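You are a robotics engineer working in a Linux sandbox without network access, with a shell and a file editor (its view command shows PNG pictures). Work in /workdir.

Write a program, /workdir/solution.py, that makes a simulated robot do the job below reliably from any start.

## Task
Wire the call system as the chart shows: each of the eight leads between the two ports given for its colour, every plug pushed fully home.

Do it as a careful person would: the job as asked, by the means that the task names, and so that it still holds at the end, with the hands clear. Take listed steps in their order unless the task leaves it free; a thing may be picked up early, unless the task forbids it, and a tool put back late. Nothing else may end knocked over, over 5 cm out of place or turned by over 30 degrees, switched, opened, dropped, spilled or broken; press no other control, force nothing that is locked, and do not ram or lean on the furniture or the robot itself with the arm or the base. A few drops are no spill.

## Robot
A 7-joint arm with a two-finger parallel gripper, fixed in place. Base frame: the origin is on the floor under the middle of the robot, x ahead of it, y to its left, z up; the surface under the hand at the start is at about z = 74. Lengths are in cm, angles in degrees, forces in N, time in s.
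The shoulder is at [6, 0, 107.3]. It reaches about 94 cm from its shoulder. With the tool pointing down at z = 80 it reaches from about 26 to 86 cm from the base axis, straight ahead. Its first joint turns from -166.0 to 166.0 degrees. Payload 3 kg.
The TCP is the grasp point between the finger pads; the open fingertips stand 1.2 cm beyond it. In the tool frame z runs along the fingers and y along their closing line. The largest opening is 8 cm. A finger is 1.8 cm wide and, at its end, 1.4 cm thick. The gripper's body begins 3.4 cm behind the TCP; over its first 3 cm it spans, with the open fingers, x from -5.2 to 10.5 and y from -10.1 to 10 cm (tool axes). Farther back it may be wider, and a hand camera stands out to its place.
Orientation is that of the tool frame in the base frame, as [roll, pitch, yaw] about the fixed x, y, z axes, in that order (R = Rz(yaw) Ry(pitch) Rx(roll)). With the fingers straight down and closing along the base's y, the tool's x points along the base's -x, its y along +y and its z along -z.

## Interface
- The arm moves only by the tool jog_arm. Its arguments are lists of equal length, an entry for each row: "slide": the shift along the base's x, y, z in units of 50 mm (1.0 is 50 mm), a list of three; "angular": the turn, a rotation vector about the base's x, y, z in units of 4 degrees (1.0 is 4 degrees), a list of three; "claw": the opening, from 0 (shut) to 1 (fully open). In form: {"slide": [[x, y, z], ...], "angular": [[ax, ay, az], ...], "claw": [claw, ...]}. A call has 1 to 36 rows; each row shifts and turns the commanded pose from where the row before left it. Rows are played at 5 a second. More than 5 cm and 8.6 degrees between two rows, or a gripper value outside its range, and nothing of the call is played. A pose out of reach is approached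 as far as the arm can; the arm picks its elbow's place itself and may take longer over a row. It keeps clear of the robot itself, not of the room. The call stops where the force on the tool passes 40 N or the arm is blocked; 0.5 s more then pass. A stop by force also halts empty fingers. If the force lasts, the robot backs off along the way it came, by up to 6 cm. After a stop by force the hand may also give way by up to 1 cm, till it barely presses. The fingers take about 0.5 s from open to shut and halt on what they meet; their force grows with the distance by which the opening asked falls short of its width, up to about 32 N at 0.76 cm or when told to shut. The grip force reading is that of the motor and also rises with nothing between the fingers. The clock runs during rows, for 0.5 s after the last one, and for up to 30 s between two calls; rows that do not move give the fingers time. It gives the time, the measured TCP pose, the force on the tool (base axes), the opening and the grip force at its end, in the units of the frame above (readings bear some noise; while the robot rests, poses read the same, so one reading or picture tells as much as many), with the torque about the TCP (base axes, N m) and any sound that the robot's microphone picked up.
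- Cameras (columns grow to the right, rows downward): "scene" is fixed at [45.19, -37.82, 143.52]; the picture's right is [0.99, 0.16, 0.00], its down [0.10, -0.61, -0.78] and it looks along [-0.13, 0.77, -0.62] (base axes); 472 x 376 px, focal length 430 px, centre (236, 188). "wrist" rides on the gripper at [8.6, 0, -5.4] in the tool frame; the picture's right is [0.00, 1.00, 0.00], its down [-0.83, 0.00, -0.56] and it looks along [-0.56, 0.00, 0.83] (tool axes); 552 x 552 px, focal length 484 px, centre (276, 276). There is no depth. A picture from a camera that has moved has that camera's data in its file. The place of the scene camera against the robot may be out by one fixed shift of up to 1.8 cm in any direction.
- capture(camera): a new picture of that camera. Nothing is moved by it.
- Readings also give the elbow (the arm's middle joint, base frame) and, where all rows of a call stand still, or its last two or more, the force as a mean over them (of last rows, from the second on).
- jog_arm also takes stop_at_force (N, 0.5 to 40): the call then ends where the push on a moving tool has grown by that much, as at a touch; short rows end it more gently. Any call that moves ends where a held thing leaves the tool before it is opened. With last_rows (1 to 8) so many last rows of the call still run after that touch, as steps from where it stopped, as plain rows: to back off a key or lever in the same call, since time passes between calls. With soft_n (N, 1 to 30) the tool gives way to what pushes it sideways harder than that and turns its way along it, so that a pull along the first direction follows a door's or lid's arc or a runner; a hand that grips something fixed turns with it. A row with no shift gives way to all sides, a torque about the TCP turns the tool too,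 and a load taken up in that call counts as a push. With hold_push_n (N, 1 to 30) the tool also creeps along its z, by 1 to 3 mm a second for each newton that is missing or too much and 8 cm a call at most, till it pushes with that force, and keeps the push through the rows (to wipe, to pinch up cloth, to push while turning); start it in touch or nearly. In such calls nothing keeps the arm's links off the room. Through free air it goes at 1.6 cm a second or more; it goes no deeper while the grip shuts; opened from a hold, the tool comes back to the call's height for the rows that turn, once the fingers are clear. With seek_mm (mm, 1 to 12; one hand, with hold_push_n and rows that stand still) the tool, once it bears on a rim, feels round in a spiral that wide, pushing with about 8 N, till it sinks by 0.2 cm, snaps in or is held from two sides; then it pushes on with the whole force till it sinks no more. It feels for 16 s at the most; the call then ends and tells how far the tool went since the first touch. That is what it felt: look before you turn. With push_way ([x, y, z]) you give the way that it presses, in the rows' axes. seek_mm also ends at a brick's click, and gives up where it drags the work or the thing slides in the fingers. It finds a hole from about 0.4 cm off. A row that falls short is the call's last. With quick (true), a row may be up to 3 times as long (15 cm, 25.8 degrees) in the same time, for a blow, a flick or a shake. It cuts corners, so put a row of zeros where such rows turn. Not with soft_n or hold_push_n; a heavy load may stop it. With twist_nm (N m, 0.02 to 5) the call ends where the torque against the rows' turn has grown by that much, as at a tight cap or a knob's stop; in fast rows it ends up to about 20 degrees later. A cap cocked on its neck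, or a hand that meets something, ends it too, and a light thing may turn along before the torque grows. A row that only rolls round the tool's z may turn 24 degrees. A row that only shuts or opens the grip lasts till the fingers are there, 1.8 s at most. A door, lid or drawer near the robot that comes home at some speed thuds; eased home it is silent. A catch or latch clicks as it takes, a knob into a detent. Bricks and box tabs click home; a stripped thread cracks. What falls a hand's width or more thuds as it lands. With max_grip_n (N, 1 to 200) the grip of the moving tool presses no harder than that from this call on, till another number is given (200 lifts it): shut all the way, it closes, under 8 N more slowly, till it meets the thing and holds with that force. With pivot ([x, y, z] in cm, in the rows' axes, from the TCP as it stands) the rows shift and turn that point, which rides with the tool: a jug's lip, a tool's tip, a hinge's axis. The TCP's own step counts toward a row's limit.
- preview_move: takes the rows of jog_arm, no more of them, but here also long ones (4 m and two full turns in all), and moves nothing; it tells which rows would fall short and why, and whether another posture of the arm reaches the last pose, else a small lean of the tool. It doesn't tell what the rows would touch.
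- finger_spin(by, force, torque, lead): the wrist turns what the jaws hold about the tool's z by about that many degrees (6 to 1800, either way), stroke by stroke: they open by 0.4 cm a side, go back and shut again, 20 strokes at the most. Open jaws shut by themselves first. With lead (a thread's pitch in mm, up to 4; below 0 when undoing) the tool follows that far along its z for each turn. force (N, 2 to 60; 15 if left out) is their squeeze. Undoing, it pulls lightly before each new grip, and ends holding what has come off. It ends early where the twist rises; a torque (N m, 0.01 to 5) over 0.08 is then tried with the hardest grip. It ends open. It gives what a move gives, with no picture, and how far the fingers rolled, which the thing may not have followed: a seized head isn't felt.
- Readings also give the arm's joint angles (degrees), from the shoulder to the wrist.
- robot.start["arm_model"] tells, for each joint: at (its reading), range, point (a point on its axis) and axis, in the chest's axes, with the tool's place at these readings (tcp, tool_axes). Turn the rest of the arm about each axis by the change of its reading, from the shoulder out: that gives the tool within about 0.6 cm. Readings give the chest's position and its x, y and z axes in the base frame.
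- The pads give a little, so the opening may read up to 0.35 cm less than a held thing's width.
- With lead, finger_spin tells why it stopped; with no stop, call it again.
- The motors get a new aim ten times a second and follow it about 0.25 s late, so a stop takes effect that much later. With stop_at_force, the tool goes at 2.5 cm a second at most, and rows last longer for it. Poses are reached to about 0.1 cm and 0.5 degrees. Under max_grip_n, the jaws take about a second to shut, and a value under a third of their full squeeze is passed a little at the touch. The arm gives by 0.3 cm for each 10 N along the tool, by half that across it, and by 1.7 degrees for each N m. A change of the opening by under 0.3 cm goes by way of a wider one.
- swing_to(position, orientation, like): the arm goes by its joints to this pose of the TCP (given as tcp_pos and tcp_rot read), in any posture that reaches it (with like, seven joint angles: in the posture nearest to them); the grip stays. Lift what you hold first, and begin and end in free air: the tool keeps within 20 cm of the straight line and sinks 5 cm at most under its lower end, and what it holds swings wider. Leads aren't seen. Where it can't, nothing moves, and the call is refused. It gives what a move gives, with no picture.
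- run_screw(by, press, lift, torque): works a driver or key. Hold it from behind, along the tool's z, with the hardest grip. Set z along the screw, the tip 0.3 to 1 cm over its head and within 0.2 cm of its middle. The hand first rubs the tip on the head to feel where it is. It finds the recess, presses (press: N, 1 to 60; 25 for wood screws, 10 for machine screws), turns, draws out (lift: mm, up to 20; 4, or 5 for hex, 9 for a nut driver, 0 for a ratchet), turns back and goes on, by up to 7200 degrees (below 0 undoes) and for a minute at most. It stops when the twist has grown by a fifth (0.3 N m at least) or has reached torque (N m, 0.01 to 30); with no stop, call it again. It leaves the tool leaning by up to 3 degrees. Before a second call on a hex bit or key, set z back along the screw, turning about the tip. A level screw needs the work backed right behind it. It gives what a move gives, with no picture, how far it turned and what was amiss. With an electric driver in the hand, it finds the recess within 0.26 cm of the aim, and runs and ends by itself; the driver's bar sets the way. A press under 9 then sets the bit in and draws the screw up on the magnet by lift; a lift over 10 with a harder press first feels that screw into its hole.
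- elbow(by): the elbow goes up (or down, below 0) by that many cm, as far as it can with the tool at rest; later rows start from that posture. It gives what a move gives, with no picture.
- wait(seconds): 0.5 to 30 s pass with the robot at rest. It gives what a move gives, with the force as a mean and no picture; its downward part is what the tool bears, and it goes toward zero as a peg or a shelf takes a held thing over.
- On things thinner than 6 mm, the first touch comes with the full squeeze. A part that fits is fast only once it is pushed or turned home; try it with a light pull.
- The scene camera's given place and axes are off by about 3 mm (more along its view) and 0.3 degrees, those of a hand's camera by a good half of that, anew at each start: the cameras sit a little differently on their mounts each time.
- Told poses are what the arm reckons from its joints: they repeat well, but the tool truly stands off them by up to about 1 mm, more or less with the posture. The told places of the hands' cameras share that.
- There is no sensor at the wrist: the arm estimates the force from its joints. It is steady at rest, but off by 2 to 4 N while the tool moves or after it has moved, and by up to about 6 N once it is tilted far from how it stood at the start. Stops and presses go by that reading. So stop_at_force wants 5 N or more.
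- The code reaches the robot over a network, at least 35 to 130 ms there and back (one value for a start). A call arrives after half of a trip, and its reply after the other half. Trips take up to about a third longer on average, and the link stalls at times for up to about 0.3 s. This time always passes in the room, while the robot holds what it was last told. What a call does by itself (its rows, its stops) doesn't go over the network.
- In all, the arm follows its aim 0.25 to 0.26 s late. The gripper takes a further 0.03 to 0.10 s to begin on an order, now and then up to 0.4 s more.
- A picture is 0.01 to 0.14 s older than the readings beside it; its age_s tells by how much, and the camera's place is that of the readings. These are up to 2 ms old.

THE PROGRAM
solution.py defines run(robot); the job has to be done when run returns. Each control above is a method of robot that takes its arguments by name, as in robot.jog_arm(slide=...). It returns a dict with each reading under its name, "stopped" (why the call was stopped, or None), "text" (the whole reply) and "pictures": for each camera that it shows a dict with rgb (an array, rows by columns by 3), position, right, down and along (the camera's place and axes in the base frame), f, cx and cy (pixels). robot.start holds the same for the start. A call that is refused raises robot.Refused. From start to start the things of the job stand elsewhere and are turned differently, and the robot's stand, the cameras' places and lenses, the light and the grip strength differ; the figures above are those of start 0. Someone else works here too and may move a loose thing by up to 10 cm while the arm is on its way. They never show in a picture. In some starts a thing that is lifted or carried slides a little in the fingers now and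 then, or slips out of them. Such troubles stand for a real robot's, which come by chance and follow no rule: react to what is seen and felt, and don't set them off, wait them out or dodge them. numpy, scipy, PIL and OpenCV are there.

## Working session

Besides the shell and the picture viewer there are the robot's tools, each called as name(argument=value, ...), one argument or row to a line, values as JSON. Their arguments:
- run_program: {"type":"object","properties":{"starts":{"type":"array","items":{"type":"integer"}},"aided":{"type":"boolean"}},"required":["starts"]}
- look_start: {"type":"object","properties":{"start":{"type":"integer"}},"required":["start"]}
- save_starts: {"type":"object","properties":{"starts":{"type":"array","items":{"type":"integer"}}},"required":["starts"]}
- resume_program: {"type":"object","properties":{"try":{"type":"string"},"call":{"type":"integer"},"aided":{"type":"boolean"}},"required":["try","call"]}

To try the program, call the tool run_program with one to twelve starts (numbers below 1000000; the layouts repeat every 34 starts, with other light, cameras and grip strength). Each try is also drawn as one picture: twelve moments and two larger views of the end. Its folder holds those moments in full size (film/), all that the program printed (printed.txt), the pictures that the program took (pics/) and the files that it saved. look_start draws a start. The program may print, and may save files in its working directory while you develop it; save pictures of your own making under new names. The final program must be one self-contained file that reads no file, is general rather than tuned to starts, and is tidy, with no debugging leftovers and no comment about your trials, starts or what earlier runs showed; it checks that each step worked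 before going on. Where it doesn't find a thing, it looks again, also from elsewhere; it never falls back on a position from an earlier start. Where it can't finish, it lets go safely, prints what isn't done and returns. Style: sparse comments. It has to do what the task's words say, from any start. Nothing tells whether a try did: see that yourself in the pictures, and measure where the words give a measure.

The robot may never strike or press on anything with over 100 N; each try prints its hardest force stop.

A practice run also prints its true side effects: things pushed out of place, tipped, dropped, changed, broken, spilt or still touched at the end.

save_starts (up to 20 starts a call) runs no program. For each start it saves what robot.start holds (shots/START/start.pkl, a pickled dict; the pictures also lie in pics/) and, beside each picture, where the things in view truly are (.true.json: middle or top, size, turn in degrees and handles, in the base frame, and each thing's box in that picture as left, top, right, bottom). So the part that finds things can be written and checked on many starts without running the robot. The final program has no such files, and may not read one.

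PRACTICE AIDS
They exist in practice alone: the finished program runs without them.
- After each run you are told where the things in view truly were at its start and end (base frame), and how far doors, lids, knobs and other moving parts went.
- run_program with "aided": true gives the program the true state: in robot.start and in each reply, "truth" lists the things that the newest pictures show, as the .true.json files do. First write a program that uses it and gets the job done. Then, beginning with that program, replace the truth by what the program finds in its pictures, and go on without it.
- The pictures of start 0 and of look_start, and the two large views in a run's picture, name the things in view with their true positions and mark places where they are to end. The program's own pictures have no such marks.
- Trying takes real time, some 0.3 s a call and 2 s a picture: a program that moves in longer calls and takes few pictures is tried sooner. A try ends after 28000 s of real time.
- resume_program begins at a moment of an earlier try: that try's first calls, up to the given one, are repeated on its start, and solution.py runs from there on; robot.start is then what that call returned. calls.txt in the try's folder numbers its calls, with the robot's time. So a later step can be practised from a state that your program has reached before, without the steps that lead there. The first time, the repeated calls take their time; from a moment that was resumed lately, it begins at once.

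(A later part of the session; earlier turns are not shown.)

```bash
cd /workdir; cat src/p4_job.py
```

```text
# ---------------------------------------------------------------- the job

TRAVEL, CLEAR = 10.0, 21.0
MOST_TRIES = 12


class Unfinished(Exception):
    pass


def seat(colour, port):
    return Plug(colour, [-kind_of(colour).length / 2, PORTS[port][1], PORT_Z, 0, 0, 0])


def best_order(plugs):
    """The order of the leads in which the finished loops come to lie on the fewest loose plugs."""
    colours, t = ['blue', 'yellow', 'orange', 'red', 'pink', 'purple', 'green', 'white'], np.linspace(0, 1, 60)
    harm = 0.1 * np.tri(len(colours))
    for (i, colour), (j, other) in permutations(enumerate(colours), 2):
        a, b = (PORTS[port][1] for port in CHART[colour])
        depth = np.sqrt((CABLE / 2 - 2.3) ** 2 - ((a - b) / 2) ** 2)
        loop = np.c_[-4 - depth * np.sin(np.pi * t) ** 0.9, a + (b - a) * t * t * (3 - 2 * t)]
        for plug in plugs[other]:
            harm[i, j] += ramp(np.linalg.norm(loop - plug.pos[:2], axis=1).min(), 3.5, 1.5) * (1 + ramp(plug.pos[0], -12, -6))
    orders = np.array(list(permutations(range(len(colours)))))
    totals = sum(harm[first, later] for first, later in combinations(orders.T, 2))
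    return [colours[i] for i in orders[totals.argmin()]]


class Job:
    def __init__(self, robot):
        self.robot, self.arm = robot, Arm(robot)
        self.mount, self.table = np.zeros(6), np.ones(3)
        self.seated, self.last_seen, self.wide = {}, {}, []
        self.planner, self.tries = Planner(self.arm, self.seated), dict.fromkeys(COLOURS, 0)

    # -------- looking

    def stand(self, pos, yaw=0.0, tilt=0.0, camera=False):
        """The pose with the TCP, or else the camera, at pos; the hand leans otherwise where the arm's reach wants it."""
        def leaning(lean):
            axes = turn(yaw, lean)
            x, y, z = np.array(pos, float) - camera * axes @ FLIP @ CAMERA_AT
            pose = Pose(np.array([x, y, max(z, TRAVEL - 0.5)]), axes)
            return abs(lean - tilt) + 10 * self.arm.cramp(pose) + 500 * (not self.arm.reaches(pose)), pose

        return min(map(leaning, [tilt, *range(-22, 31, 2)]), key=lambda rated: rated[0])[1]

    def straighten(self, swing=False):
        arm = self.arm
        if swing or arm.contorted():
            arm.move(shifted(arm.pose(), max(CLEAR - arm.pose().pos[2], 0) * UP))
            arm.straighten(self.stand([-20, np.clip(arm.pose().pos[1], -35, 35), CLEAR + 6]))
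        else:
            arm.straighten()

    def photo_from(self, pose, rest=1, gap=8):
        if not self.arm.move(pose, gap=gap, rest=rest) and self.arm.frame is not BASE:
            self.straighten(swing=True)
            self.arm.move(pose, rest=rest)
        return self.arm.photo(settled=rest > 1)

    def sight(self, picture):
        sight = Sight(picture, self.arm.frame, self.mount, self.table)
        sight.label = sight.without([seat(colour, port) for port, colour in self.seated.items()])
        return sight

    def nearest_first(self, ys):
        return sorted(ys, reverse=bool(self.arm.pose().pos[1] > 0))

    def overview(self, y, x=-17.0):
        return self.photo_from(self.stand([x, y, 23], tilt=-10))

    def survey(self):
        arm = self.arm
        pictures = [self.robot.start['pictures']['scene']]
        for attempt in range(4):
            if attempt:
                pictures = self.look_round()
            _, frame = find_rack(pictures)
            if frame is None:
                continue
            arm.frame = frame
            arm.move(Pose(np.r_[arm.pose().pos[:2], max(arm.pose().pos[2], 23)], arm.pose().axes))
            wide = [self.overview(y) for y in self.nearest_first([-36, -12, 12, 36])]
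            score, frame = find_rack(wide)
            log('rack', score)  #DBG
            if score > 1.8 and self.measure_rack(frame):
                sights = [self.sight(picture) for picture in wide]
                for colour in COLOURS:
                    self.last_seen[colour] = self.plugs_in(sights, colour)
                return
        raise Unfinished('the rack was not found')

    def look_round(self):
        self.arm.frame = BASE
        return [self.photo_from(Pose(turn(yaw) @ [45, 0, 0] + (TABLE + 34) * UP, turn(yaw)))
                for yaw in self.nearest_first(range(-75, 76, 30))]

    def measure_rack(self, frame):
        arm = self.arm
        arm.frame = frame
        stands = [(-8, y, 13, 0) for y in self.nearest_first([(u0 + u1) / 2 for u0, u1, _, _ in UNITS])]
        side = np.sign(stands[-1][1])
        stands += [(-7, side * 6, 12, -side * 28), (-7, -side * 3, 12, side * 28)]
        close = [self.photo_from(self.stand(s[:3], s[3]), rest=3) for s in stands]
        fingers = [self.photo_from(self.stand([x, y, TRAVEL]), gap=4.8) for x, y in ((-20, 3), (-22, -1), (-19, -4))]
        gap, pads = arm.reply['finger_gap'], find_pads(fingers)
        for reach in (1.8, 0.4):
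            sightings = [(p, found) for p in close for found in [find_ports(View(p, frame, self.mount), reach)] if found]
            if len({name for _, found in sightings for name in found}) < 10:
                return False
            frame, self.mount, misfit = calibrate(frame, sightings, pads, gap)
        arm.frame, self.table = frame, table_colour(close)
        log('calibrated', frame.origin, frame.yaw, self.mount, misfit, pads is not None, arm.offset())  #DBG
        event('rig', frame.origin, frame.yaw, self.mount, self.table)  #DBG
        return misfit < 2

    def open_ports(self, colour):
        return [port for port in CHART[colour] if port not in self.seated]

    def plugs_in(self, sights, colour):
        """The loose plugs of a colour that the sights show, left one first."""
        heights = [0.6, 1.5, 2.4] if len(sights) > 1 else [0.6]
        ys = [sight.pos[1] for sight in sights]
        plugs = find_plugs(sights, colour, (-36, -1), (min(ys) - 24, max(ys) + 24), heights)
        return sorted(plugs[:len(self.open_ports(colour))], key=lambda p: -p.pos[1])

    def find(self, colour):
        """Looks where the lead was last seen, then along the whole table."""
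        wanted, last = len(self.open_ports(colour)), self.last_seen[colour]
        y = np.clip(np.mean([p.pos[1] for p in last] or [PORTS[port][1] for port in CHART[colour]]), -42, 42)
        self.wide, plugs = [], []
        self.straighten()
        along = sorted(range(-44, 45, 22), key=lambda u: abs(u - y))
        for u, x in [(y, -17), (y - 10, -23), (y + 10, -21)] + [(u, -23) for u in along]:
            self.wide.append(self.sight(self.overview(np.clip(u, -44, 44), x)))
            plugs = self.plugs_in(self.wide, colour)
            if len(plugs) == wanted and min(p.quality for p in plugs) > 0.65 or plugs and len(self.wide) >= 3:
                break
        self.last_seen[colour] = plugs or last
        log('find', colour, len(self.wide), [(p.pose[:4], p.quality) for p in plugs])  #DBG
        return plugs

    def look_at(self, place):
        x, y, _ = place
        side = 1 if self.arm.pose().pos[1] > y else -1
        stands = [self.stand([x - 10, y + s * 6, 15], -s * 14, 0, True) for s in (side, -side)]
        stands.append(self.stand([x - 3.5, y, 16.5], 0, -8, True))
        return [self.sight(self.photo_from(pose)) for pose in stands]

    def inspect(self, guess):
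        """Looks at a plug from three sides. Gives its pose, or None, and the sights."""
        sights = self.look_at(guess.pos)
        plugs = plugs_round(sights, guess.colour, guess.pos, 4)
        if not plugs:
            log('not seen close')  #DBG
            return None, sights
        plug = max(plugs, key=lambda p: p.quality - 0.2 * np.linalg.norm(p.pos[:2] - guess.pos[:2]))
        log('inspect', plug.colour, plug.pose, plug.quality, truth_near(self, plug.colour, plug.pos))  #DBG
        event('inspect', plug.colour, plug.pose, plug.quality, list(self.seated.items()))  #DBG
        if plug.pos[2] < plug.kind.height / 2 + 0.15 and abs(plug.pitch) < 7:
            plug = Plug(plug.colour, [*plug.pos[:2], plug.kind.height / 2, plug.yaw, 0, plug.roll], plug.quality)
        return plug, sights

    def obstacles(self, sights, plug, middle):
        """All that lies round a place, but for this plug, as balls."""
        balls = clutter(sights, middle, [plug])
        thick = balls[(balls[:, 3] > 0.33) & (np.linalg.norm(balls[:, :2] - middle[:2], axis=1) < 6), 4]
        others = [p for i, colour in enumerate(COLOURS) if np.sum(thick == i) > 60 and self.open_ports(colour)
                  for p in plugs_round(sights, colour, middle, 7) if np.linalg.norm(p.pos - plug.pos) > 0.9]
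        balls = clutter(sights, middle, [plug] + [p for p in others if p.quality > 0.6]) if others else balls
        within = (abs((balls[:, :3] - plug.pos) @ plug.axes) < np.array(plug.kind[:3]) / 2).all(1)
        return np.concatenate([balls[~within]] + [p.shell() for p in others]
                              + [seat(colour, port).shell(2.6) for port, colour in self.seated.items()])

    def free_spot(self, colour, port, axes, behind, height):
        """The hand's pose that leaves a plug, held so far behind its middle, in the open."""
        start = self.arm.pose().pos
        x, y = np.meshgrid(np.arange(-34, 0, 0.25), np.arange(-50, 50, 0.25), indexing='ij')
        labels = np.array([s.sample(s.label, np.stack([x, y, 0 * x + 0.5], -1), HIDDEN, cv2.INTER_NEAREST) for s in self.wide])
        own = (labels == COLOURS.index(colour)).any(0)
        foreign = np.where((labels == HIDDEN).all(0), 0.25, (labels < EMPTY).any(0) & ~own)
        busy = blur(foreign + 0.5 * own, 7)
        cost = (15 * busy + 5 * np.roll(busy, round(4 * behind), 0) + 0.03 * abs(x + 12) + 0.015 * abs(y - PORTS[port][1])
                + 0.02 * abs(y - start[1]))
        if start[2] < 5:
            # Dragged low, the fingers should pull rather than push, and not catch a lead, least of all a plugged one.
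            fixed = np.isin(labels, [COLOURS.index(c) for c in self.seated.values()]).any(0)
            traps = blur(foreign + fixed * np.where(own, 0.7, 2.5), 2)
            way = np.stack([x - behind - start[0], y - start[1]])
            origin = (start[:2] - [x[0, 0], y[0, 0]])[:, None, None]
            crossed = np.mean([map_coordinates(traps, 4 * (origin + t * way), order=0) for t in np.linspace(0.2, 1.1, 25)], 0)
            cost += (crossed + 0.03) * np.hypot(*way) + 0.2 * np.clip(way[0] + 2 + behind / 2, 0, None)
        cost[(x < behind - 29) | (x > -8)] = np.inf
        anchors = [seat(colour, name).at(-2.6) for name in CHART[colour] if name in self.seated]
        x, y, cost = x[::4, ::4].ravel(), y[::4, ::4].ravel(), cost[::4, ::4].ravel()
        for i in np.argsort(cost)[:np.isfinite(cost).sum()]:
            pose = Pose(np.array([x[i] - behind, y[i], height]), axes)
            if (all(np.linalg.norm(pose.pos - a) + behind < CABLE - 6 for a in anchors) and self.arm.reaches(pose, 3)
                    and self.arm.cramp(shifted(pose, back=4)) < 1 and self.planner.allows(shifted(pose, [2, 0, 0]), 2)):
                log('spot', pose.pos + [behind, 0, 0], cost[i])  #DBG
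                return pose
        return Pose(np.r_[start[:2], height], self.arm.pose().axes)

    # -------- handling

    def leans(self, port):
        """Leans of the hand with which it can reach into this port."""
        at = np.array([-1.2, PORTS[port][1], PORT_Z + 1])
        least = next((lean for lean in range(6, 25, 2) if self.arm.reaches(Pose(at, turn(0, lean)), 1.2)), 24)
        return [least, least + 7, least + 14]

    def let_go(self, gap):
        """Opens the fingers and rises, toward the rack, so that a loop round them goes slack and falls off."""
        arm = self.arm
        arm.grip(gap)
        for attempt in range(6):
            clear = shifted(arm.pose(), back=np.clip(TRAVEL - arm.pose().pos[2], 0, 2.8))
            x, y, z = clear.pos
            ahead = np.clip(-7 - x, 0, 7)
            if arm.feel(clear, *(self.stand([x + ahead, y, h], *angles(clear.axes)) for h in (min(z + 7, CLEAR), CLEAR)), force=8):
                return
            pull = arm.frame.axes.T @ arm.reply['contact_force']
            log('SNAG', arm.pose().pos, pull)  #DBG
            arm.photo()  #DBG
            if arm.pose().pos[2] > 7:
                arm.feel(shifted(arm.pose(), np.clip(0.5 * pull, -3, 3) * [1, 1, 0]), gap=(0.3, 3)[attempt % 2])

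    def take(self, hold, least, most, shut=0.0):
        """Goes to a hold and shuts the fingers. True if what they have is as thick as expected."""
        arm = self.arm
        above, held = shifted(hold.entry, back=4.5), -1
        if (arm.move(self.stand(above.pos, *angles(above.axes)), above, gap=0.3, rest=2)
                and arm.feel(hold.entry, hold.hover, rest=1)):
            arm.grip(hold.gap)
            arm.feel(hold.pose, rest=1)
            if np.linalg.norm(arm.pose().pos - hold.pose.pos) < 0.35:
                held = arm.grip(shut)
        log('take', held, arm.pose().pos - hold.pose.pos, arm.reply['contact_force'])  #DBG
        if not least < held < most:
            arm.photo()  #DBG
            self.planner.failures.append(hold.pose.pos)
            self.let_go(hold.gap if held >= 0 else arm.gap)
        return least < held < most

    def lay_down(self, colour, port, axes, behind, height, gap):
        """Lowers what is held while drawing it back, so that the plug comes to lie facing the rack."""
        arm = self.arm
        start, end = arm.pose().pos, self.free_spot(colour, port, axes, behind, height)
        if not arm.feel(shifted(end, [2, 0, start[2] - height]), shifted(end, 0.7 * UP), force=7, step=0.35):
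            pos, axes = arm.pose()
            way = start[:2] - pos[:2]
            end = Pose(np.r_[pos[:2] + 2 * way / max(np.linalg.norm(way), 2), height], axes)
        arm.photo()  #DBG
        arm.feel(end, force=10)
        self.let_go(gap)
        return end.pos + [behind, 0, 0]

    def plan_tow(self, plug, sights):
        best = NO_HOLD
        for length in (3.5, 10):
            if best.cost > 1:
                middle = trace(sights, plug, length)[0][-1]
                sights = sights + self.look_at(middle)
                line, seen = trace(sights, plug, length + 5)
                hold = self.planner.pinch(plug, line, seen, self.obstacles(sights, plug, middle), middle)
                log_pinch(plug, hold, line, seen, middle)  #DBG
                best = hold if hold.cost < best.cost else best
        return best

    def tow(self, plug, hold, port):
        """Draws a plug into the open by its cable, and gives its new place."""
        if not self.take(hold, 0.2, 0.75, shut=0.08):
            return plug.pos
        (heading, behind), (yaw, tilt) = hold.detail, angles(hold.pose.axes)
        self.arm.feel(shifted(self.arm.pose(), 0.8 * UP - 0.8 * turn(heading)[:, 0] * (abs(heading) < 90)))
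        axes = turn(np.clip(wrap(yaw - heading), -60, 60), tilt)
        return self.lay_down(plug.colour, port, axes, behind, lowest(axes) + 0.3, 1.5)

    def push_home(self, home, kind):
        """With the tip before its port, feels for the hole and pushes till the plug snaps in."""
        arm = self.arm
        arm.heard('snap')
        arm.jog([np.zeros(6)] * 4, hold_push_n=16, seek_mm=4, push_way=arm.frame.axes[:, 0].tolist())
        arm.take_stock()
        snapped = arm.heard('snap')
        log('insert', snapped, home.pos - arm.pose().pos, (arm.reply['stopped'] or '')[18:50])  #DBG
        for _ in range(2):
            if not snapped and home.pos[0] - arm.pose().pos[0] < kind.tip - 0.1:
                arm.move(shifted(arm.aim_in_frame(), [0.5, 0, 0]), step=0.25, rest=1)
                snapped = arm.heard('snap')
                log('  push', snapped, home.pos - arm.pose().pos, arm.reply['contact_force'])  #DBG
        arm.take_stock()
        return snapped

    def way_out(self, plug, hold, balls):
        """Poses that draw a held plug from under what lies on its nose, and off the rack."""
        length, width, height, tip, _ = plug.kind
        nose, aside = length / 2 + tip, (hold.entry.pos - hold.hover.pos) @ plug.axes[:, 1]
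        x, y, z = ((balls[:, :3] - plug.pos) @ plug.axes).T
        over = x[(x > 0) & (x < nose) & (abs(y - aside) < width / 2 + 0.2) & (z > height / 2 - 0.2)]
        back = max(nose + 0.5 - over.min() if len(over) > 10 else 0, plug.at(nose)[0] + 1, 0)
        drawn = shifted(self.arm.pose(), -back * turn(plug.yaw)[:, 0])
        return drawn, shifted(drawn, aside * plug.axes[:, 1] + 1.2 * UP)

    def plug_in(self, plug, hold, port, balls):
        """Takes a plug to its port. If it doesn't go in, gives the place where it was left."""
        arm, kind, lean = self.arm, plug.kind, hold.detail
        if not self.take(hold, kind.width - 0.17, kind.width + 0.1):
            return plug.pos
        # The fingers turn the plug into line and centre it.
        pos, axes = arm.pose()
        held = (plug.pos - pos) @ axes * [1, 0, 1]
        axes = turn(0, lean)
        home = Pose(seat(plug.colour, port).pos - axes @ held, axes)
        drawn, free = self.way_out(plug, hold, balls)
        lifted = Pose(np.r_[free.pos[:2] - [1.5, 0], min(7 + 0.25 * abs(home.pos[1] - pos[1]), 13.5)], free.axes)
        lifted = shifted(lifted, [arm.cramp(lifted), 0, 0])
        across = Pose(np.array([np.clip(lifted.pos[0], -13, -8), home.pos[1], max(lifted.pos[2], 8)]), axes)
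        ready = shifted(home, [-kind.tip - 1.5, 0, 1])
        carried = arm.feel(drawn, free, lifted, across, shifted(home, [-4.5, 0, 3.5]), ready, rest=2, force=10)
        arm.photo()  #DBG
        log_held(self, plug.colour, held)  #DBG
        if abs(arm.reply['finger_gap'] - kind.width) > 0.25:
            log('LOST')  #DBG
            self.let_go(hold.gap)
            return arm.pose().pos
        if carried:
            arm.move(shifted(home, [-kind.tip - 0.8, 0, 0]), shifted(home, [-kind.tip - 0.5, 0, 0]), step=1, rest=1)
            if self.push_home(home, kind):
                self.seated[port] = plug.colour
                log('SEATED', port, len(self.seated))  #DBG
                self.let_go(kind.width + 1.1)
                return None
            arm.photo()  #DBG
            clear = shifted(arm.pose(), [-kind.tip - 1.5, 0, 0])
            arm.move(clear, shifted(clear, [-2, 0, 3.5]), step=0.8)
        height = home.pos[2] - PORT_Z + kind.height / 2 + 0.3
        return self.lay_down(plug.colour, port, axes, 0.5, height, kind.width + 1.1)

    def pair_up(self, colour, plugs):
        """The plugs with their ports, in the order in which to take them."""
        ports = self.open_ports(colour)
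        if len(plugs) < len(ports):
            nearest = [(p, min(ports, key=lambda port: abs(PORTS[port][1] - p.pos[1]))) for p in plugs]
            return nearest + [(seat(colour, port), port) for port in ports]
        pairs = sorted(zip(plugs, ports), key=lambda pair: abs(pair[0].pos[1] - PORTS[pair[1]][1]))
        # The shorter way disturbs the other plug less, unless the cable would then hang over it.
        return pairs if abs(PORTS[pairs[0][1]][1] - pairs[-1][0].pos[1]) > 3.2 else pairs[::-1]

    def advance(self, colour):
        """Tries to seat one more plug of this lead, or else to get one into the open. False if nothing was tried."""
        limit = 1.2 + 0.4 * self.tries[colour]
        self.tries[colour] += 1
        found, moves = [], []
        for guess, port in self.pair_up(colour, self.find(colour)):
            plug, sights = self.inspect(guess)
            if plug is None or any(np.linalg.norm(plug.pos - other.pos) < 0.9 for _, other, _, _ in found):
                continue
            balls = self.obstacles(sights, plug, plug.pos)
            hold = self.planner.grip(plug, balls, self.leans(port))
            log_grip(plug, hold)  #DBG
            found.append((guess, plug, port, sights))
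            moves.append((hold.cost, guess, partial(self.plug_in, plug, hold, port, balls)))
            if hold.cost < 0.8:
                break
        for guess, plug, port, sights in found:
            if min(move[0] for move in moves) > 1.0:
                hold = self.plan_tow(plug, sights)
                moves.append((hold.cost + 0.3, guess, partial(self.tow, plug, hold, port)))
        cost, guess, action = min(moves, key=lambda move: move[0], default=(np.inf, None, None))
        if cost > limit:
            return False
        place = action()
        others = [p for p in self.last_seen[colour] if p is not guess]
        self.last_seen[colour] = others + ([] if place is None else [Plug(colour, [*place, 0, 0, 0])])
        if place is None:
            self.tries[colour] = 0
        if self.arm.heard('pop'):
            self.check_seats()
        return True

    def check_seats(self):
        """Looks at all plugs in their ports, and strikes off those that are not home."""
        self.straighten()
        doubtful = []
        for u0, u1, _, _ in UNITS:
            picture = self.photo_from(self.stand([-8, (u0 + u1) / 2, 21], 0, -10, True))
            sight = Sight(picture, self.arm.frame, self.mount, self.table)
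            for port, colour in self.seated.items():
                if u0 < PORTS[port][1] < u1:
                    plug = fit_plug([sight], seat(colour, port), np.array([1, 0.1, 0.01, 1, 1, 2]))
                    log('seat', port, plug.pos - seat(colour, port).pos, plug.quality)  #DBG
                    if plug.quality < 0.55 or plug.pos[0] < seat(colour, port).pos[0] - 0.4:
                        doubtful.append(port)
        for port in doubtful:
            home = seat(self.seated.pop(port), port)
            plug, _ = self.inspect(home)
            if plug and plug.pos[0] > home.pos[0] - 0.25 and np.linalg.norm(plug.pos - home.pos) < 0.6:
                self.seated[port] = home.colour
            else:
                log('UNSEATED', port)  #DBG
                self.last_seen[home.colour], self.tries[home.colour] = [plug or home], 0

    def work(self):
        self.survey()
        order = best_order(self.last_seen)
        log('order', order)  #DBG
        for _ in range(5):
            while waiting := [c for c in order if self.open_ports(c) and self.tries[c] < MOST_TRIES]:
                for colour in waiting:
                    while self.open_ports(colour) and self.advance(colour):
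                        if self.tries[colour] and self.tries[colour] % 4 == 0:
                            break
            count = len(self.seated)
            self.check_seats()
            if len(self.seated) == count:
                break
        for y in self.nearest_first([-30, 0, 30]):  #DBG
            self.overview(y)  #DBG
        self.arm.move(self.stand([-17, self.arm.pose().pos[1], 25]))


def run(robot):
    job = Job(robot)
    try:
        job.work()
    except Unfinished as trouble:
        print('Stopped:', trouble)
    missing = [f'{colour} plug in {port}' for colour in CHART for port in job.open_ports(colour)]
    print('Not done: ' + ', '.join(missing) if missing else 'All eight leads are plugged in.')
```

```bash
cd /workdir; cat src/dev.py src/p1_rack.py build.py sl.py lr.py vg.py seq.py; ls runs runs/018*; cat exp.py
```

```text
import pickle, traceback, time
EVENTS, STATE = [], dict(photos=0, time=0, truth=[])
def fmt(x):
    if isinstance(x, np.ndarray): return '[' + ' '.join('%.2f' % v for v in x.ravel()) + ']'
    if isinstance(x, (float, np.floating)): return '%.2f' % x
    if isinstance(x, (list, tuple)): return '(' + ' '.join(map(fmt, x)) + ')'
    return str(x)
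def log(*a):
    with open('log.txt', 'a') as f: f.write('%.0f #%d ' % (STATE['time'], STATE['photos'] - 1) + ' '.join(map(fmt, a)) + '\n')
def event(name, *a):
    EVENTS.append((name, STATE['photos'] - 1, a)); pickle.dump(EVENTS, open('events.pkl', 'wb'))
def log_move(arm, options):
    r = arm.reply; STATE['time'] = r['time']
    if 'out of reach' in r['text']: log('  !reach', arm.pose().pos)
    if (r['stopped'] and 'seek_mm' not in options) or (r.get('heard') and 'snap' not in str(r['heard'])):
        log('  !move', arm.pose().pos, r.get('heard'), r['contact_force'], r['stopped'])
def log_photo(reply):
    STATE['photos'] += 1; STATE['truth'] = reply.get('truth', [])
    if reply.get('heard'): log('  !heard', reply['heard'])
def truths(job, colour):
    fr = job.arm.frame
    return [(fr.from_base(t['centre']), wrap(t['yaw'] + 90 - fr.yaw), t['tilt']) for t in STATE['truth'] if t['name'].startswith(colour + ' plug')]
def truth_near(job, colour, pos):
    t = truths(job, colour)
    return ('truth', min(t, key=lambda t: np.linalg.norm(t[0] - pos))) if t else ''
def log_held(job, colour, held):
    pos, axes = job.arm.pose(); t = truth_near(job, colour, pos)
    log('held', held, job.arm.reply['finger_gap'], *(['true in hand', (t[1][0] - pos) @ axes, t[1][1:]] if t else []))
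def plain(h): return None if h.pose is None else (h.cost, tuple(h.pose), h.gap, tuple(h.hover), tuple(h.entry), h.detail)
def log_pinch(plug, p, line, seen, middle):
    event('pinch', plug.colour, plug.pose, line, seen, plain(p), middle)
    log('pinch', p.cost, *([p.pose.pos, angles(p.pose.axes), 'gap', p.gap, 'head/behind', p.detail, 'entry', (p.entry.pos - p.hover.pos)[:2]] if p.pose else [seen]))
def log_grip(plug, grip):
    event('grip', plain(grip))
    if grip.pose is None: log('grip none'); return
    log('grip', grip.cost, 'rel', (grip.pose.pos - plug.pos) @ plug.axes, 'skew', wrap(angles(grip.pose.axes)[0] - plug.yaw), 'gap', grip.gap, 'lean', grip.detail, 'entry', (grip.entry.pos - grip.hover.pos)[:2])
_run = run
def run(robot):
    try: _run(robot)
    except Exception:
        log(traceback.format_exc()); print(traceback.format_exc()[-200:])
# ---------------------------------------------------------------- finding the rack

def find_rack(pictures):
    """Matches the row of dark units, with the leads before it, to a top view. Gives (score, frame)."""
    x, y = np.meshgrid(*[np.arange(-110.0, 111)] * 2, indexing='ij')
    near = (np.hypot(x, y) > 30) & (np.hypot(x, y) < 75)
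    layers = []
    for view in map(View, pictures):
        image = np.log(blur(view.rgb.astype(np.float32), 1.0) + 4)
        low, top = (view.sample(image, np.stack([x, y, 0 * x + TABLE + h], -1), np.nan) for h in (0, 6.5))
        seen = low[near & np.isfinite(low[..., 0])]
        if len(seen) < 50:
            continue
        table = np.median(seen[seen.mean(1) >= np.percentile(seen.mean(1), 70)], 0)
        low, top = low - table, top - table
        layers.append([2 * ramp(-top.mean(-1), 0.35, 0.75) - 1, ramp(top[..., 2] - top[..., 0], 0.2, 0.5),
                       2 * ramp(-low.mean(-1), 0.35, 0.75) - 1,
                       ramp(np.ptp(low, axis=-1), 0.25, 0.5) * (low.max(-1) > -0.9)])
    if not layers:
        return -9, None
    maps = (np.nansum(layers, 0) / np.maximum(np.isfinite(layers).sum(0), 1)).astype(np.float32)
    grid = np.stack(np.meshgrid(*[np.arange(-52.0, 53)] * 2, indexing='ij'), -1)
    best = (-9, None)
    for yaw in np.arange(-180, 180, 1.5):
        axes = turn(yaw)[:2, :2]
        a, u = np.moveaxis(grid @ axes, -1, 0)

        def box(a0, a1, u0, u1):
            return ramp(np.minimum(a - a0, a1 - a), -0.5, 0.5) * ramp(np.minimum(u - u0, u1 - u), -0.5, 0.5)

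        def mean(mask):
            return (mask / mask.sum()).astype(np.float32)

        tops = [box(0, depth, u0, u1) for u0, u1, depth, _ in UNITS]
        fronts = sum(box(0, 3, u0, u1) for u0, u1, _, _ in UNITS)
        kernels = [mean(sum(tops)), mean(tops[3]) - mean(box(0, 10, -45, 45) - tops[3]),
                   mean(fronts) - mean(box(-3, 0, -43, 43)) - 0.5 * mean(box(-22, -3, -43, 43)),
                   3 * mean(box(-20, -5, -42, 32))]
        score = sum(cv2.filter2D(m, -1, k, borderType=cv2.BORDER_CONSTANT) for m, k in zip(maps, kernels))
        score[(x * axes[0, 0] + y * axes[1, 0] < 30) | (np.hypot(x, y) > 90)] = -9
        at = np.unravel_index(score.argmax(), score.shape)
        if score[at] > best[0]:
            best = (score[at], Frame(x[at], y[at], yaw))
    return best


def find_ports(view, reach):
    """Pixels of the ports' outlines, sought within reach of where the view's frame puts them."""
    grey = np.log(view.rgb.astype(np.float32).mean(2) + 8)
    ridges = np.clip(blur(grey, 0.7) - blur(grey, 2.2), -0.15, 0.15)
    step, half = 0.025, 44
    span = round(reach / step)
    u, z = np.meshgrid(*[np.arange(-half - span, half + span + 1) * step] * 2)
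    tu, tz = u[span:-span, span:-span], z[span:-span, span:-span]
    scores = {}
    for name, (kind, y) in PORTS.items():
        col, row = view.project(np.array([0, y, PORT_Z])) / view.rgb.shape[0]
        if not (0.05 < col < 0.95 and 0.05 < row < 0.95) or (row > 0.7 and abs(col - 0.5) > 0.27):
            continue
        w, h = KINDS[kind].outline
        off = np.maximum(abs(tu) - w / 2, abs(tz) - h / 2) if h else np.hypot(tu, tz) - w / 2
        template = np.exp(-0.5 * (off / 0.045) ** 2) - 0.45 * np.exp(-0.5 * (off / 0.1) ** 2)
        patch = view.sample(ridges, np.stack([0 * u, y + u, PORT_Z + z], -1), how=cv2.INTER_CUBIC)
        scores[name] = cv2.matchTemplate(patch, template.astype(np.float32), cv2.TM_CCOEFF_NORMED)
    if len(scores) < 2:
        return {}
    joint = blur(sum(cv2.dilate(s, np.ones((9, 9))) for s in scores.values()), 2)
    window = np.zeros_like(joint)
    window[np.unravel_index(joint.argmax(), joint.shape)] = 1
    window = np.pad(cv2.dilate(window, np.ones((25, 25)))[1:-1, 1:-1], 1)
    found = {}
    for name, s in scores.items():
        r, c = np.unravel_index((s * window).argmax(), s.shape)
        if s[r, c] * window[r, c] > 0.4:
            dz, du = (i - span + 0.5 * (p - q) / min(p - 2 * m + q, -1e-6)
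                      for i, (p, m, q) in ((r, s[r - 1:r + 2, c]), (c, s[r, c - 1:c + 2])))
            found[name] = view.project(np.array([0, PORTS[name][1] + du * step, PORT_Z + dz * step]))
    return found


def find_pads(pictures):
    """Middle column and top row of the two dark finger pads, from pictures with changing background."""
    grey = blur(np.max([p['rgb'].astype(np.float32).mean(2) for p in pictures], 0), 1.0)
    first = int(0.68 * len(grey))
    grey = grey[first:]
    dark = np.percentile(grey, 8)
    count, parts, stats, _ = cv2.connectedComponentsWithStats(
        cv2.morphologyEx((grey < 1.7 * dark).astype(np.uint8), cv2.MORPH_OPEN, np.ones((7, 7))))
    pads = []
    for i in range(1, count):
        _, top, width, height, area = stats[i]
        if top > 8 and 55 < width < 110 and 95 < height < 150 and area > 5000:
            edge = np.flatnonzero(parts[top + 6] == i)[8:-8]
            profile = np.median(grey[top - 7:top + 8, edge], 1)
            row = top - 7.5 + ramp(profile, profile[-1], profile[0]).sum()
            pads.append((np.nonzero(parts[top + 10:top + 95] == i)[1].mean(), first + row))
    return np.array(sorted(pads)) if len(pads) == 2 else None


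def calibrate(frame, sightings, pads, gap):
    """Fits the rack's frame and the hand camera's mounting error to ports and pads. Gives the misfit too."""
    along = np.array(CAMERA_ALONG)
    on_hand = dict(sightings[0][0], position=CAMERA_AT, right=[0, 1, 0], down=np.cross(along, [0, 1, 0]), along=along)
    middles = np.array([[0.5, side * (gap / 2 + 0.45), 0.3] for side in (-1, 1)])
    edges = np.array([[0.77, side * (gap / 2 + 0.6), 1.2] for side in (-1, 1)])

    def unpack(p):
        return Frame(*(frame.origin[:2] + p[:2]), frame.yaw + p[2], TABLE + p[3]), p[4:]

    def port_errors(p):
        return np.concatenate([
            View(picture, *unpack(p)).project(np.array([[0, PORTS[name][1], PORT_Z] for name in found]))
            - list(found.values()) for picture, found in sightings])

    def errors(p):
        parts = [port_errors(p).ravel() / 0.4, p[3:] / [0.06, 0.17, 0.17, 0.25, 0.2, 0.2, 0.2]]
        if pads is not None:
            view = View(on_hand, BASE, p[4:])
            parts += [(view.project(middles)[:, 0] - pads[:, 0]) / 0.6, (view.project(edges)[:, 1] - pads[:, 1]) / 0.6]
        return np.concatenate(parts)

    p = least_squares(errors, np.zeros(10)).x
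    p = least_squares(errors, p, loss='soft_l1').x
    return *unpack(p), np.percentile(np.linalg.norm(port_errors(p), axis=1), 75)


import sys,glob,re
dev = len(sys.argv)<2 or sys.argv[1]!='final'
out = sys.argv[2] if len(sys.argv)>2 else 'solution.py'
txt=''.join(open(f).read() for f in sorted(glob.glob('/workdir/src/p*.py')))
if dev: txt+=open('/workdir/src/dev.py').read()
else: txt=''.join(l for l in txt.splitlines(True) if '#DBG' not in l).rstrip()+'\n'
open('/workdir/'+out,'w').write(txt)
# short log: hides the smooth plugs
import sys,re,glob
def short(l):
    l=re.sub(r'; the commanded pose is now the measured one|stopped in row \d+: |\(truth.*| true in hand.*','',l)
    l=re.sub(r'(\d\.\d)\d',r'\1',l) if not re.search(' held | take |insert| grip | pinch | seat ',l) else l
    l=re.sub(r' grip (\S+) rel \[(\S+) \S+ \S+\] skew (\S+)\.00 gap \S+ lean (\d+) entry',r' grip \1 al \2 sk \3 ln \4',l)
    l=re.sub('the force on the tool changed by.*','FORCE',l)
    return l.replace(' [0.00 0.00]','').replace('it sank and bears again, or is h','sank')[:150]
for d in sys.argv[1:]:
  for f in sorted(glob.glob('runs/'+d+'/log.txt')):
    L=open(f).read().splitlines(); print('==',f,L[-1].split()[:2])
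    blocks=[];cur=[];ok=[]
    for l in L:
        if (' find ' in l or ' seat ' in l and ' seat ' not in cur[-1]) and cur: blocks.append(cur); cur=[]
        cur.append(l)
    blocks.append(cur)
    for b in blocks[:60]:
        t='\n'.join(b)
        if 'SEATED' in t and not re.search('!|SWING|push|SNAG|UNSEATED|pinch',t):
            ok.append(b[0].split()[3]+('*' if t.count('inspect')>1 or re.search(r'entry \[(?!0.00 0.00)',t) else '')); continue
        if ok: print('  ok:',' '.join(ok)); ok=[]
        for l in b[:24]:
            if ' rack ' in l or 'calibrated' in l or re.search(r'#\d+ held ',l): continue
            if ' seat ' in l and float(l.split()[-1])>0.55: continue
            if ' find ' in l: l=l.split(' (')[0]
            print('   ',short(l))
    if ok: print('  ok:',' '.join(ok))
import glob,pickle,sys,numpy as np,cv2
from geo import load
from mont import mont
class Run:
    def __init__(s,d):
        s.d=d if d.startswith('runs') else glob.glob('runs/'+d)[0]
        s.fs=sorted(glob.glob(s.d+'/pics/*wrist.png'),key=lambda f:int(f.split('/')[-1].split('_')[0]))[1:]
        s.ev=pickle.load(open(s.d+'/events.pkl','rb'))
    def pic(s,i): return load(s.fs[i])
    def img(s,i,g=1.4): return (cv2.imread(s.fs[i])*g).clip(0,255).astype(np.uint8)
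    def sight(s,i):
        import sol
        o,yaw,m,tb=[e for e in s.ev if e[0]=='rig'][-1][2]
        return sol.Sight(s.pic(i),sol.Frame(o[0],o[1],yaw,o[2]),m,tb)
if __name__=='__main__':
    ims=[];lab=[]
    for a in sys.argv[3:]:
        d,idx=a.split(':'); r=Run(d)
        for i in idx.split(','): ims.append(r.img(int(i))); lab.append(r.d.split('start')[1]+'#'+i)
    mont(ims,int(sys.argv[1]),float(sys.argv[2]),'v/a.png',lab)
import sys,time; from sol import *; from lr import *
PAL=[(255,255,255),(180,130,255),(200,0,150),(0,200,0),(0,0,255),(255,100,0),(0,140,255),(0,255,255),(128,128,128)]
class J(Job):
    def __init__(s,seated): s.seated=dict(seated)
class A:
    def reaches(s,*a): return True
def panel(r,i,reach=6.5,replan=False):
    pin=[e for e in r.ev if e[0]=='pinch' and e[1]==i]
    if pin: e=min([e for e in r.ev if e[0]=='inspect' and e[1]<i],key=lambda e:np.linalg.norm(e[2][1][:2]-pin[0][2][1][:2])+0.01*(i-e[1]))
    else: e=[e for e in r.ev if e[0]=='inspect' and e[1]==i][0]
    colour,pose,q,seated=e[2]; j=e[1]
    S=[r.sight(k) for k in sorted({j-2,j-1,j,i-2,i-1,i})]
    for s in S: s.label=s.without([seat(c,port) for port,c in seated])
    plug=Plug(colour,pose); mid=(pin[0][2][5] if len(pin[0][2])==6 and np.size(pin[0][2][5])==3 else trace(S[:3],plug,3.5)[0][-1]) if pin else plug.pos
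    B=J(seated).obstacles(S,plug,mid); k=552/(2*reach)
    top=np.zeros((552,552,3),np.uint8); px=lambda p:(int(276+(p[1]-mid[1])*k),int(276+(p[0]-mid[0])*k))
    for b in B[np.argsort(B[:,2])]: cv2.circle(top,px(b),max(1,int(b[3]*k*0.5)),[int(c*(0.3+0.7*min(b[2]/3,1))) if b[4]>=0 else 200 for c in PAL[int(b[4])]],-1)
    im=r.img(i); s=S[-1]
    for part in plug.outlines():
        cv2.polylines(top,[cv2.convexHull(np.array([px(p) for p in part]))],True,(255,255,0))
        cv2.polylines(im,[cv2.convexHull(s.project(part).round().astype(np.int32))],True,(255,255,0))
    G=[g[2][0] for g in r.ev if g[0]=='grip' and g[1]==i]
    if pin:
        line,seen,h=pin[0][2][2:5]; G=[h]
        for p,v in zip(line,seen):
            c=(0,255,0) if v>0.6 else (0,255,255) if v>0 else (0,0,255)
            cv2.circle(top,px(p),2,c,-1); cv2.circle(im,tuple(s.project(p).round().astype(int)),2,c,-1)
    if replan:
        P=Planner(A(),dict(seated)); t=time.time()
        if pin: line,seen=trace(S,plug,(len(line)-1)/2); g=P.pinch(plug,line,seen,B,mid)
        else: g=P.grip(plug,B,[6,13,20])
        G=[plain(g)]; print(i,'cost %.2f'%g.cost,'t %.1f'%(time.time()-t),g.detail)
    for h in G:
        if h is None: continue
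        for (pos,axes),gap,col in ((h[1],h[2],(255,255,255)),(h[4],0.3,(255,0,255))):
          for sd in (1,-1):
            c=pos+box_corners((-.9,.9),(sd*gap/2,sd*(gap/2+1.4)),(-1.2,))@axes.T
            cv2.polylines(top,[cv2.convexHull(np.array([px(p) for p in c]))],True,col)
            cv2.polylines(im,[cv2.convexHull(s.project(c).round().astype(np.int32))],True,col)
    return [im,top]
if __name__=='__main__':
    ims=[];lab=[]
    for a in sys.argv[3:]:
        d,idx=a.split(':'); r=Run(d)
        for i in idx.split(','): ims+=panel(r,int(i.rstrip('r')),replan=i[-1]=='r'); lab+=[r.d.split('start')[1]+'#'+i,'']
    mont(ims,int(sys.argv[1]),float(sys.argv[2]),'v/a.png',lab)
import sys,re; from sol import *; from lr import *
def tops(d,lo=0,hi=999):
    r=Run(d); ims=[];lab=[]
    for l in open(r.d+'/log.txt'):
        m=re.match(r'\d+ #(\d+) find (\w+)',l)
        if m and lo<=int(m.group(1))<=hi:
            i=int(m.group(1)); o,yaw,mt,tb=[e for e in r.ev if e[0]=='rig'][-1][2]; v=View(r.pic(i),Frame(o[0],o[1],yaw,o[2]),mt)
            ims.append(r.img(i)[:470]); lab.append('#%d %s y%.0f'%(i,m.group(2),v.pos[1]))
    return ims,lab
ims=[];lab=[]
for a in sys.argv[3:]:
    d,*rg=a.split(':'); i,l=tops(d,*map(int,rg)); ims+=i; lab+=l
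mont(ims,int(sys.argv[1]),float(sys.argv[2]),'v/a.png',lab)
runs:
002_start1
004_start1
005_start1
006_start1
007_start3
008_start1
011_start1
011_start10
011_start11
011_start13
011_start15
011_start21
011_start22
011_start25
011_start29
011_start8
012_start1
012_start11
012_start15
013_start1
014_start1
014_start11
014_start21
014_start29
014_start3
014_start8
015_start29
016_start1
016_start11
016_start2
016_start23
016_start7
016_start8
017_start7
018_start1
018_start12
018_start14
018_start27
018_start5
018_start7

runs/018_start1:
calls.txt
events.pkl
film
film.png
log.txt
pics
printed.txt
solution.py

runs/018_start12:
calls.txt
events.pkl
film
film.png
log.txt
pics
printed.txt
solution.py

runs/018_start14:
calls.txt
events.pkl
film
film.png
log.txt
pics
printed.txt
solution.py

runs/018_start27:
calls.txt
events.pkl
film
film.png
log.txt
pics
printed.txt
solution.py

runs/018_start5:
calls.txt
events.pkl
film
film.png
log.txt
pics
printed.txt
solution.py

runs/018_start7:
calls.txt
events.pkl
film
film.png
log.txt
pics
printed.txt
solution.py

def run(robot):
    r = robot.start
    def show(tag, r): print(tag, np.round(r['joint angles']).astype(int).tolist(), np.round(r['tcp_pos'],1).tolist(), np.round(r['tcp_rot']).tolist(), r['elbow'], r['stopped'])
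    show('start', r); print('arm_model' in r)
    r = robot.elbow(by=20); show('elbow', r); print(r['text'][:150])
    p = robot.preview_move(slide=[[1.0, 1.0, 0]], angular=[[0, 0, -10]], claw=[1.0]); print(list(p), p['text'][:500])
    r = robot.jog_arm(slide=[[0.3, 0.3, 0]] * 5, angular=[[0, 0, -1.5]] * 5, claw=[1.0] * 5); show('jog', r); print(r['text'][:300])
    r = robot.swing_to(position=[33, 33, 100], orientation=[180, 0, -135], like=[45, 0, 0, 120, 0, 60, 0]); show('swing', r); print(r['text'][:100])
```

View /workdir/start0/pics/000_scene.png

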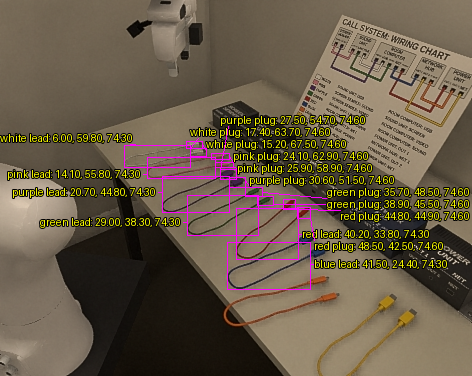

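```bash
cd /workdir; python3 sl.py 018_start12 | cut -c1-130 | head -90
```

```text
== runs/018_start12/log.txt ['1340', '#190']
    40 #13 order (yellow orange red blue pink purple green white)
  ok: yellow yellow orange orange red red blue*
    397 #49 find blue 1
    403 #52 inspect blue [-1.9 -17.3 0.5 50.6 0.7 -5.0] 0.8 
    403 #52 grip none
    410 #55 pinch 0.35 [-9.98 -19.10 1.26] [-29.40 -0.00] gap 1.50 head/behind (-29.40 9.60) entry
    418 #55   !move [-9.9 -19.1 1.3] None (-0.7 -0.2 -0.7) the force on the tool passed its limit at 40 N (the readings are from a
    420 #55 take 0.26 [0.01 -0.01 0.07] (-0.40 -0.30 -0.20)
    421 #55 spot [-10.0 -18.0 1.5] 2.6
    426 #55   !move [-17.0 -18.0 2.2] None (2.8 0.2 -1.2) FORCE
    441 #57 find blue 1
    447 #60 inspect blue [-2.3 -17.4 0.5 41.9 1.4 -3.8] 0.8 
    447 #60 grip none
    453 #63 pinch 0.33 [-10.37 -19.34 1.26] [-16.06 -0.00] gap 1.57 head/behind (-16.06 9.10) entry
    463 #63 take 0.26 [-0.01 -0.07 0.03] (0.20 -0.60 3.00)
    464 #63 spot [-12.0 -16.0 1.5] 2.3
    469 #63   !move [-16.9 -16.9 2.1] None (3.6 0.2 -0.6) FORCE
    484 #65 find blue 1
    490 #68 inspect blue [-2.3 -16.8 0.5 41.2 2.3 -4.8] 0.8 
    490 #68 grip none
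    496 #71 pinch 0.30 [-9.97 -18.85 1.26] [-14.71 -0.00] gap 1.50 head/behind (-14.71 8.60) entry
    505 #71 take 0.26 [-0.04 -0.03 0.05] (-0.10 -0.20 -0.70)
    507 #71 spot [-9.0 -13.0 1.5] 2.5
    512 #71   !move [-16.1 -12.8 2.2] None (3.1 3.1 -1.0) FORCE
    530 #74 find blue 2
    538 #77 inspect blue [-1.6 -11.8 0.5 60.7 0.4 -4.6] 0.8 
    538 #77 grip none
    544 #80 pinch 0.20 [-6.20 -16.14 1.26] [8.74 0.00] gap 1.64 head/behind (8.74 6.60) entry
    553 #80 take 0.29 [0.05 0.01 0.02] (-0.40 0.80 2.60)
    554 #80 spot [-8.0 -13.0 1.5] 1.4
  ok: pink pink purple purple green
    812 #107 find green 1
    818 #110 inspect green [-9.8 10.6 0.5 32.9 -1.3 -2.7] 0.7 
    818 #110 grip 0.03 al -0.46 sk 0 ln 6
    828 #110 take 1.09 [0.01 0.03 0.02] (-0.60 -0.10 -0.70)
    848 #111 insert False [0.37 0.00 0.12] sank
    849 #111   push False [0.2 0.0 0.1] (-5.7 -10.2 2.8)
    851 #111   push True [0.0 -0.0 0.0] (-11.0 -14.8 4.7)
    851 #111 SEATED sound LINE 13
  ok: white* white
    986 #122 find blue 1
    992 #125 inspect blue [-1.7 -12.3 0.5 55.0 2.3 -6.6] 0.8 
    992 #125 grip none
    998 #128 pinch 0.18 [-6.15 -16.15 1.26] [7.06 0.00] gap 1.64 head/behind (7.06 6.10) entry
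    1007 #128 take 0.29 [0.03 -0.09 0.04] (0.80 -0.70 1.10)
    1008 #128 spot [-8.0 -13.0 1.5] 1.1
    1029 #130 find blue 1
    1035 #133 inspect blue [-1.7 -12.5 0.5 51.8 0.1 -5.8] 0.8 
    1035 #133 grip none
    1041 #136 pinch 0.18 [-6.25 -16.18 1.26] [7.87 0.00] gap 1.64 head/behind (7.87 6.10) entry
    1051 #136 take 0.26 [0.01 -0.15 0.02] (0.20 0.20 2.50)
    1052 #136 spot [-8.0 -13.0 1.5] 1.1
    1072 #138 find blue 1
    1078 #141 inspect blue [-1.7 -12.7 0.5 52.8 2.3 -8.8] 0.8 
    1078 #141 grip none
    1084 #144 pinch 0.23 [-7.38 -16.44 1.26] [0.87 0.00] gap 1.64 head/behind (0.87 7.10) entry
    1092 #144   !move [-7.3 -16.4 1.3] None (0.9 0.3 -1.4) the force on the tool passed its limit at 40 N (the readings are from a
    1093 #144 take 0.29 [0.02 0.02 0.04] (0.90 -0.10 -1.10)
    1094 #144 spot [-8.0 -14.0 1.5] 1.5
    1115 #146 find blue 1
    1121 #149 inspect blue [-1.7 -13.4 0.5 51.9 2.3 -8.2] 0.8 
    1121 #149 grip none
    1127 #152 pinch 0.24 [-7.40 -17.06 1.26] [-2.03 -0.00] gap 1.71 head/behind (-2.03 7.10) entry
    1137 #152 take 0.29 [0.10 0.03 0.02] (1.20 -0.40 0.40)
    1138 #152 spot [-8.0 -14.0 1.5] 1.4
    1158 #154 find blue 1
    1164 #157 inspect blue [-1.8 -13.6 0.5 49.9 2.7 -8.1] 0.8 
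    1164 #157 grip none
    1170 #160 pinch 0.21 [-7.14 -16.95 1.26] [-0.09 -0.00] gap 1.57 head/behind (-0.09 6.60) entry
    1179 #160 take 0.29 [0.04 0.02 0.04] (1.10 0.10 -1.10)
    1180 #160 spot [-8.0 -13.0 1.5] 1.1
    1201 #162 find blue 1
    1207 #165 inspect blue [-2.9 -12.2 0.5 54.7 -1.2 -6.5] 0.8 
    1207 #165 grip none
    1213 #168 pinch 0.16 [-6.86 -16.06 1.26] [12.76 0.00] gap 1.71 head/behind (12.76 5.60) entry
    1222 #168 take 0.29 [0.02 0.04 0.03] (-1.70 0.60 2.60)
    1223 #168 spot [-8.0 -13.0 1.5] 0.9
    1243 #170 find blue 1
    1249 #173 inspect blue [-1.9 -13.2 0.6 49.0 2.8 -6.3] 0.8 
    1249 #173 grip none
    1255 #176 pinch 0.20 [-7.23 -16.51 1.26] [-0.93 -0.00] gap 1.57 head/behind (-0.93 6.60) entry
    1264 #176 take 0.26 [0.00 -0.02 0.06] (1.00 -0.40 -0.30)
    1265 #176 spot [-8.0 -13.0 1.5] 1.1
    1286 #178 find blue 1
    1292 #181 inspect blue [-1.6 -11.9 0.6 56.2 1.8 -5.8] 0.8 
    1292 #181 grip none
    1298 #184 pinch 0.20 [-6.46 -15.92 1.26] [6.28 0.00] gap 1.57 head/behind (6.28 6.60) entry
    1307 #184 take 0.29 [0.02 -0.09 0.04] (0.60 -0.20 0.10)
    1308 #184 spot [-8.0 -13.0 1.5] 1.2
```

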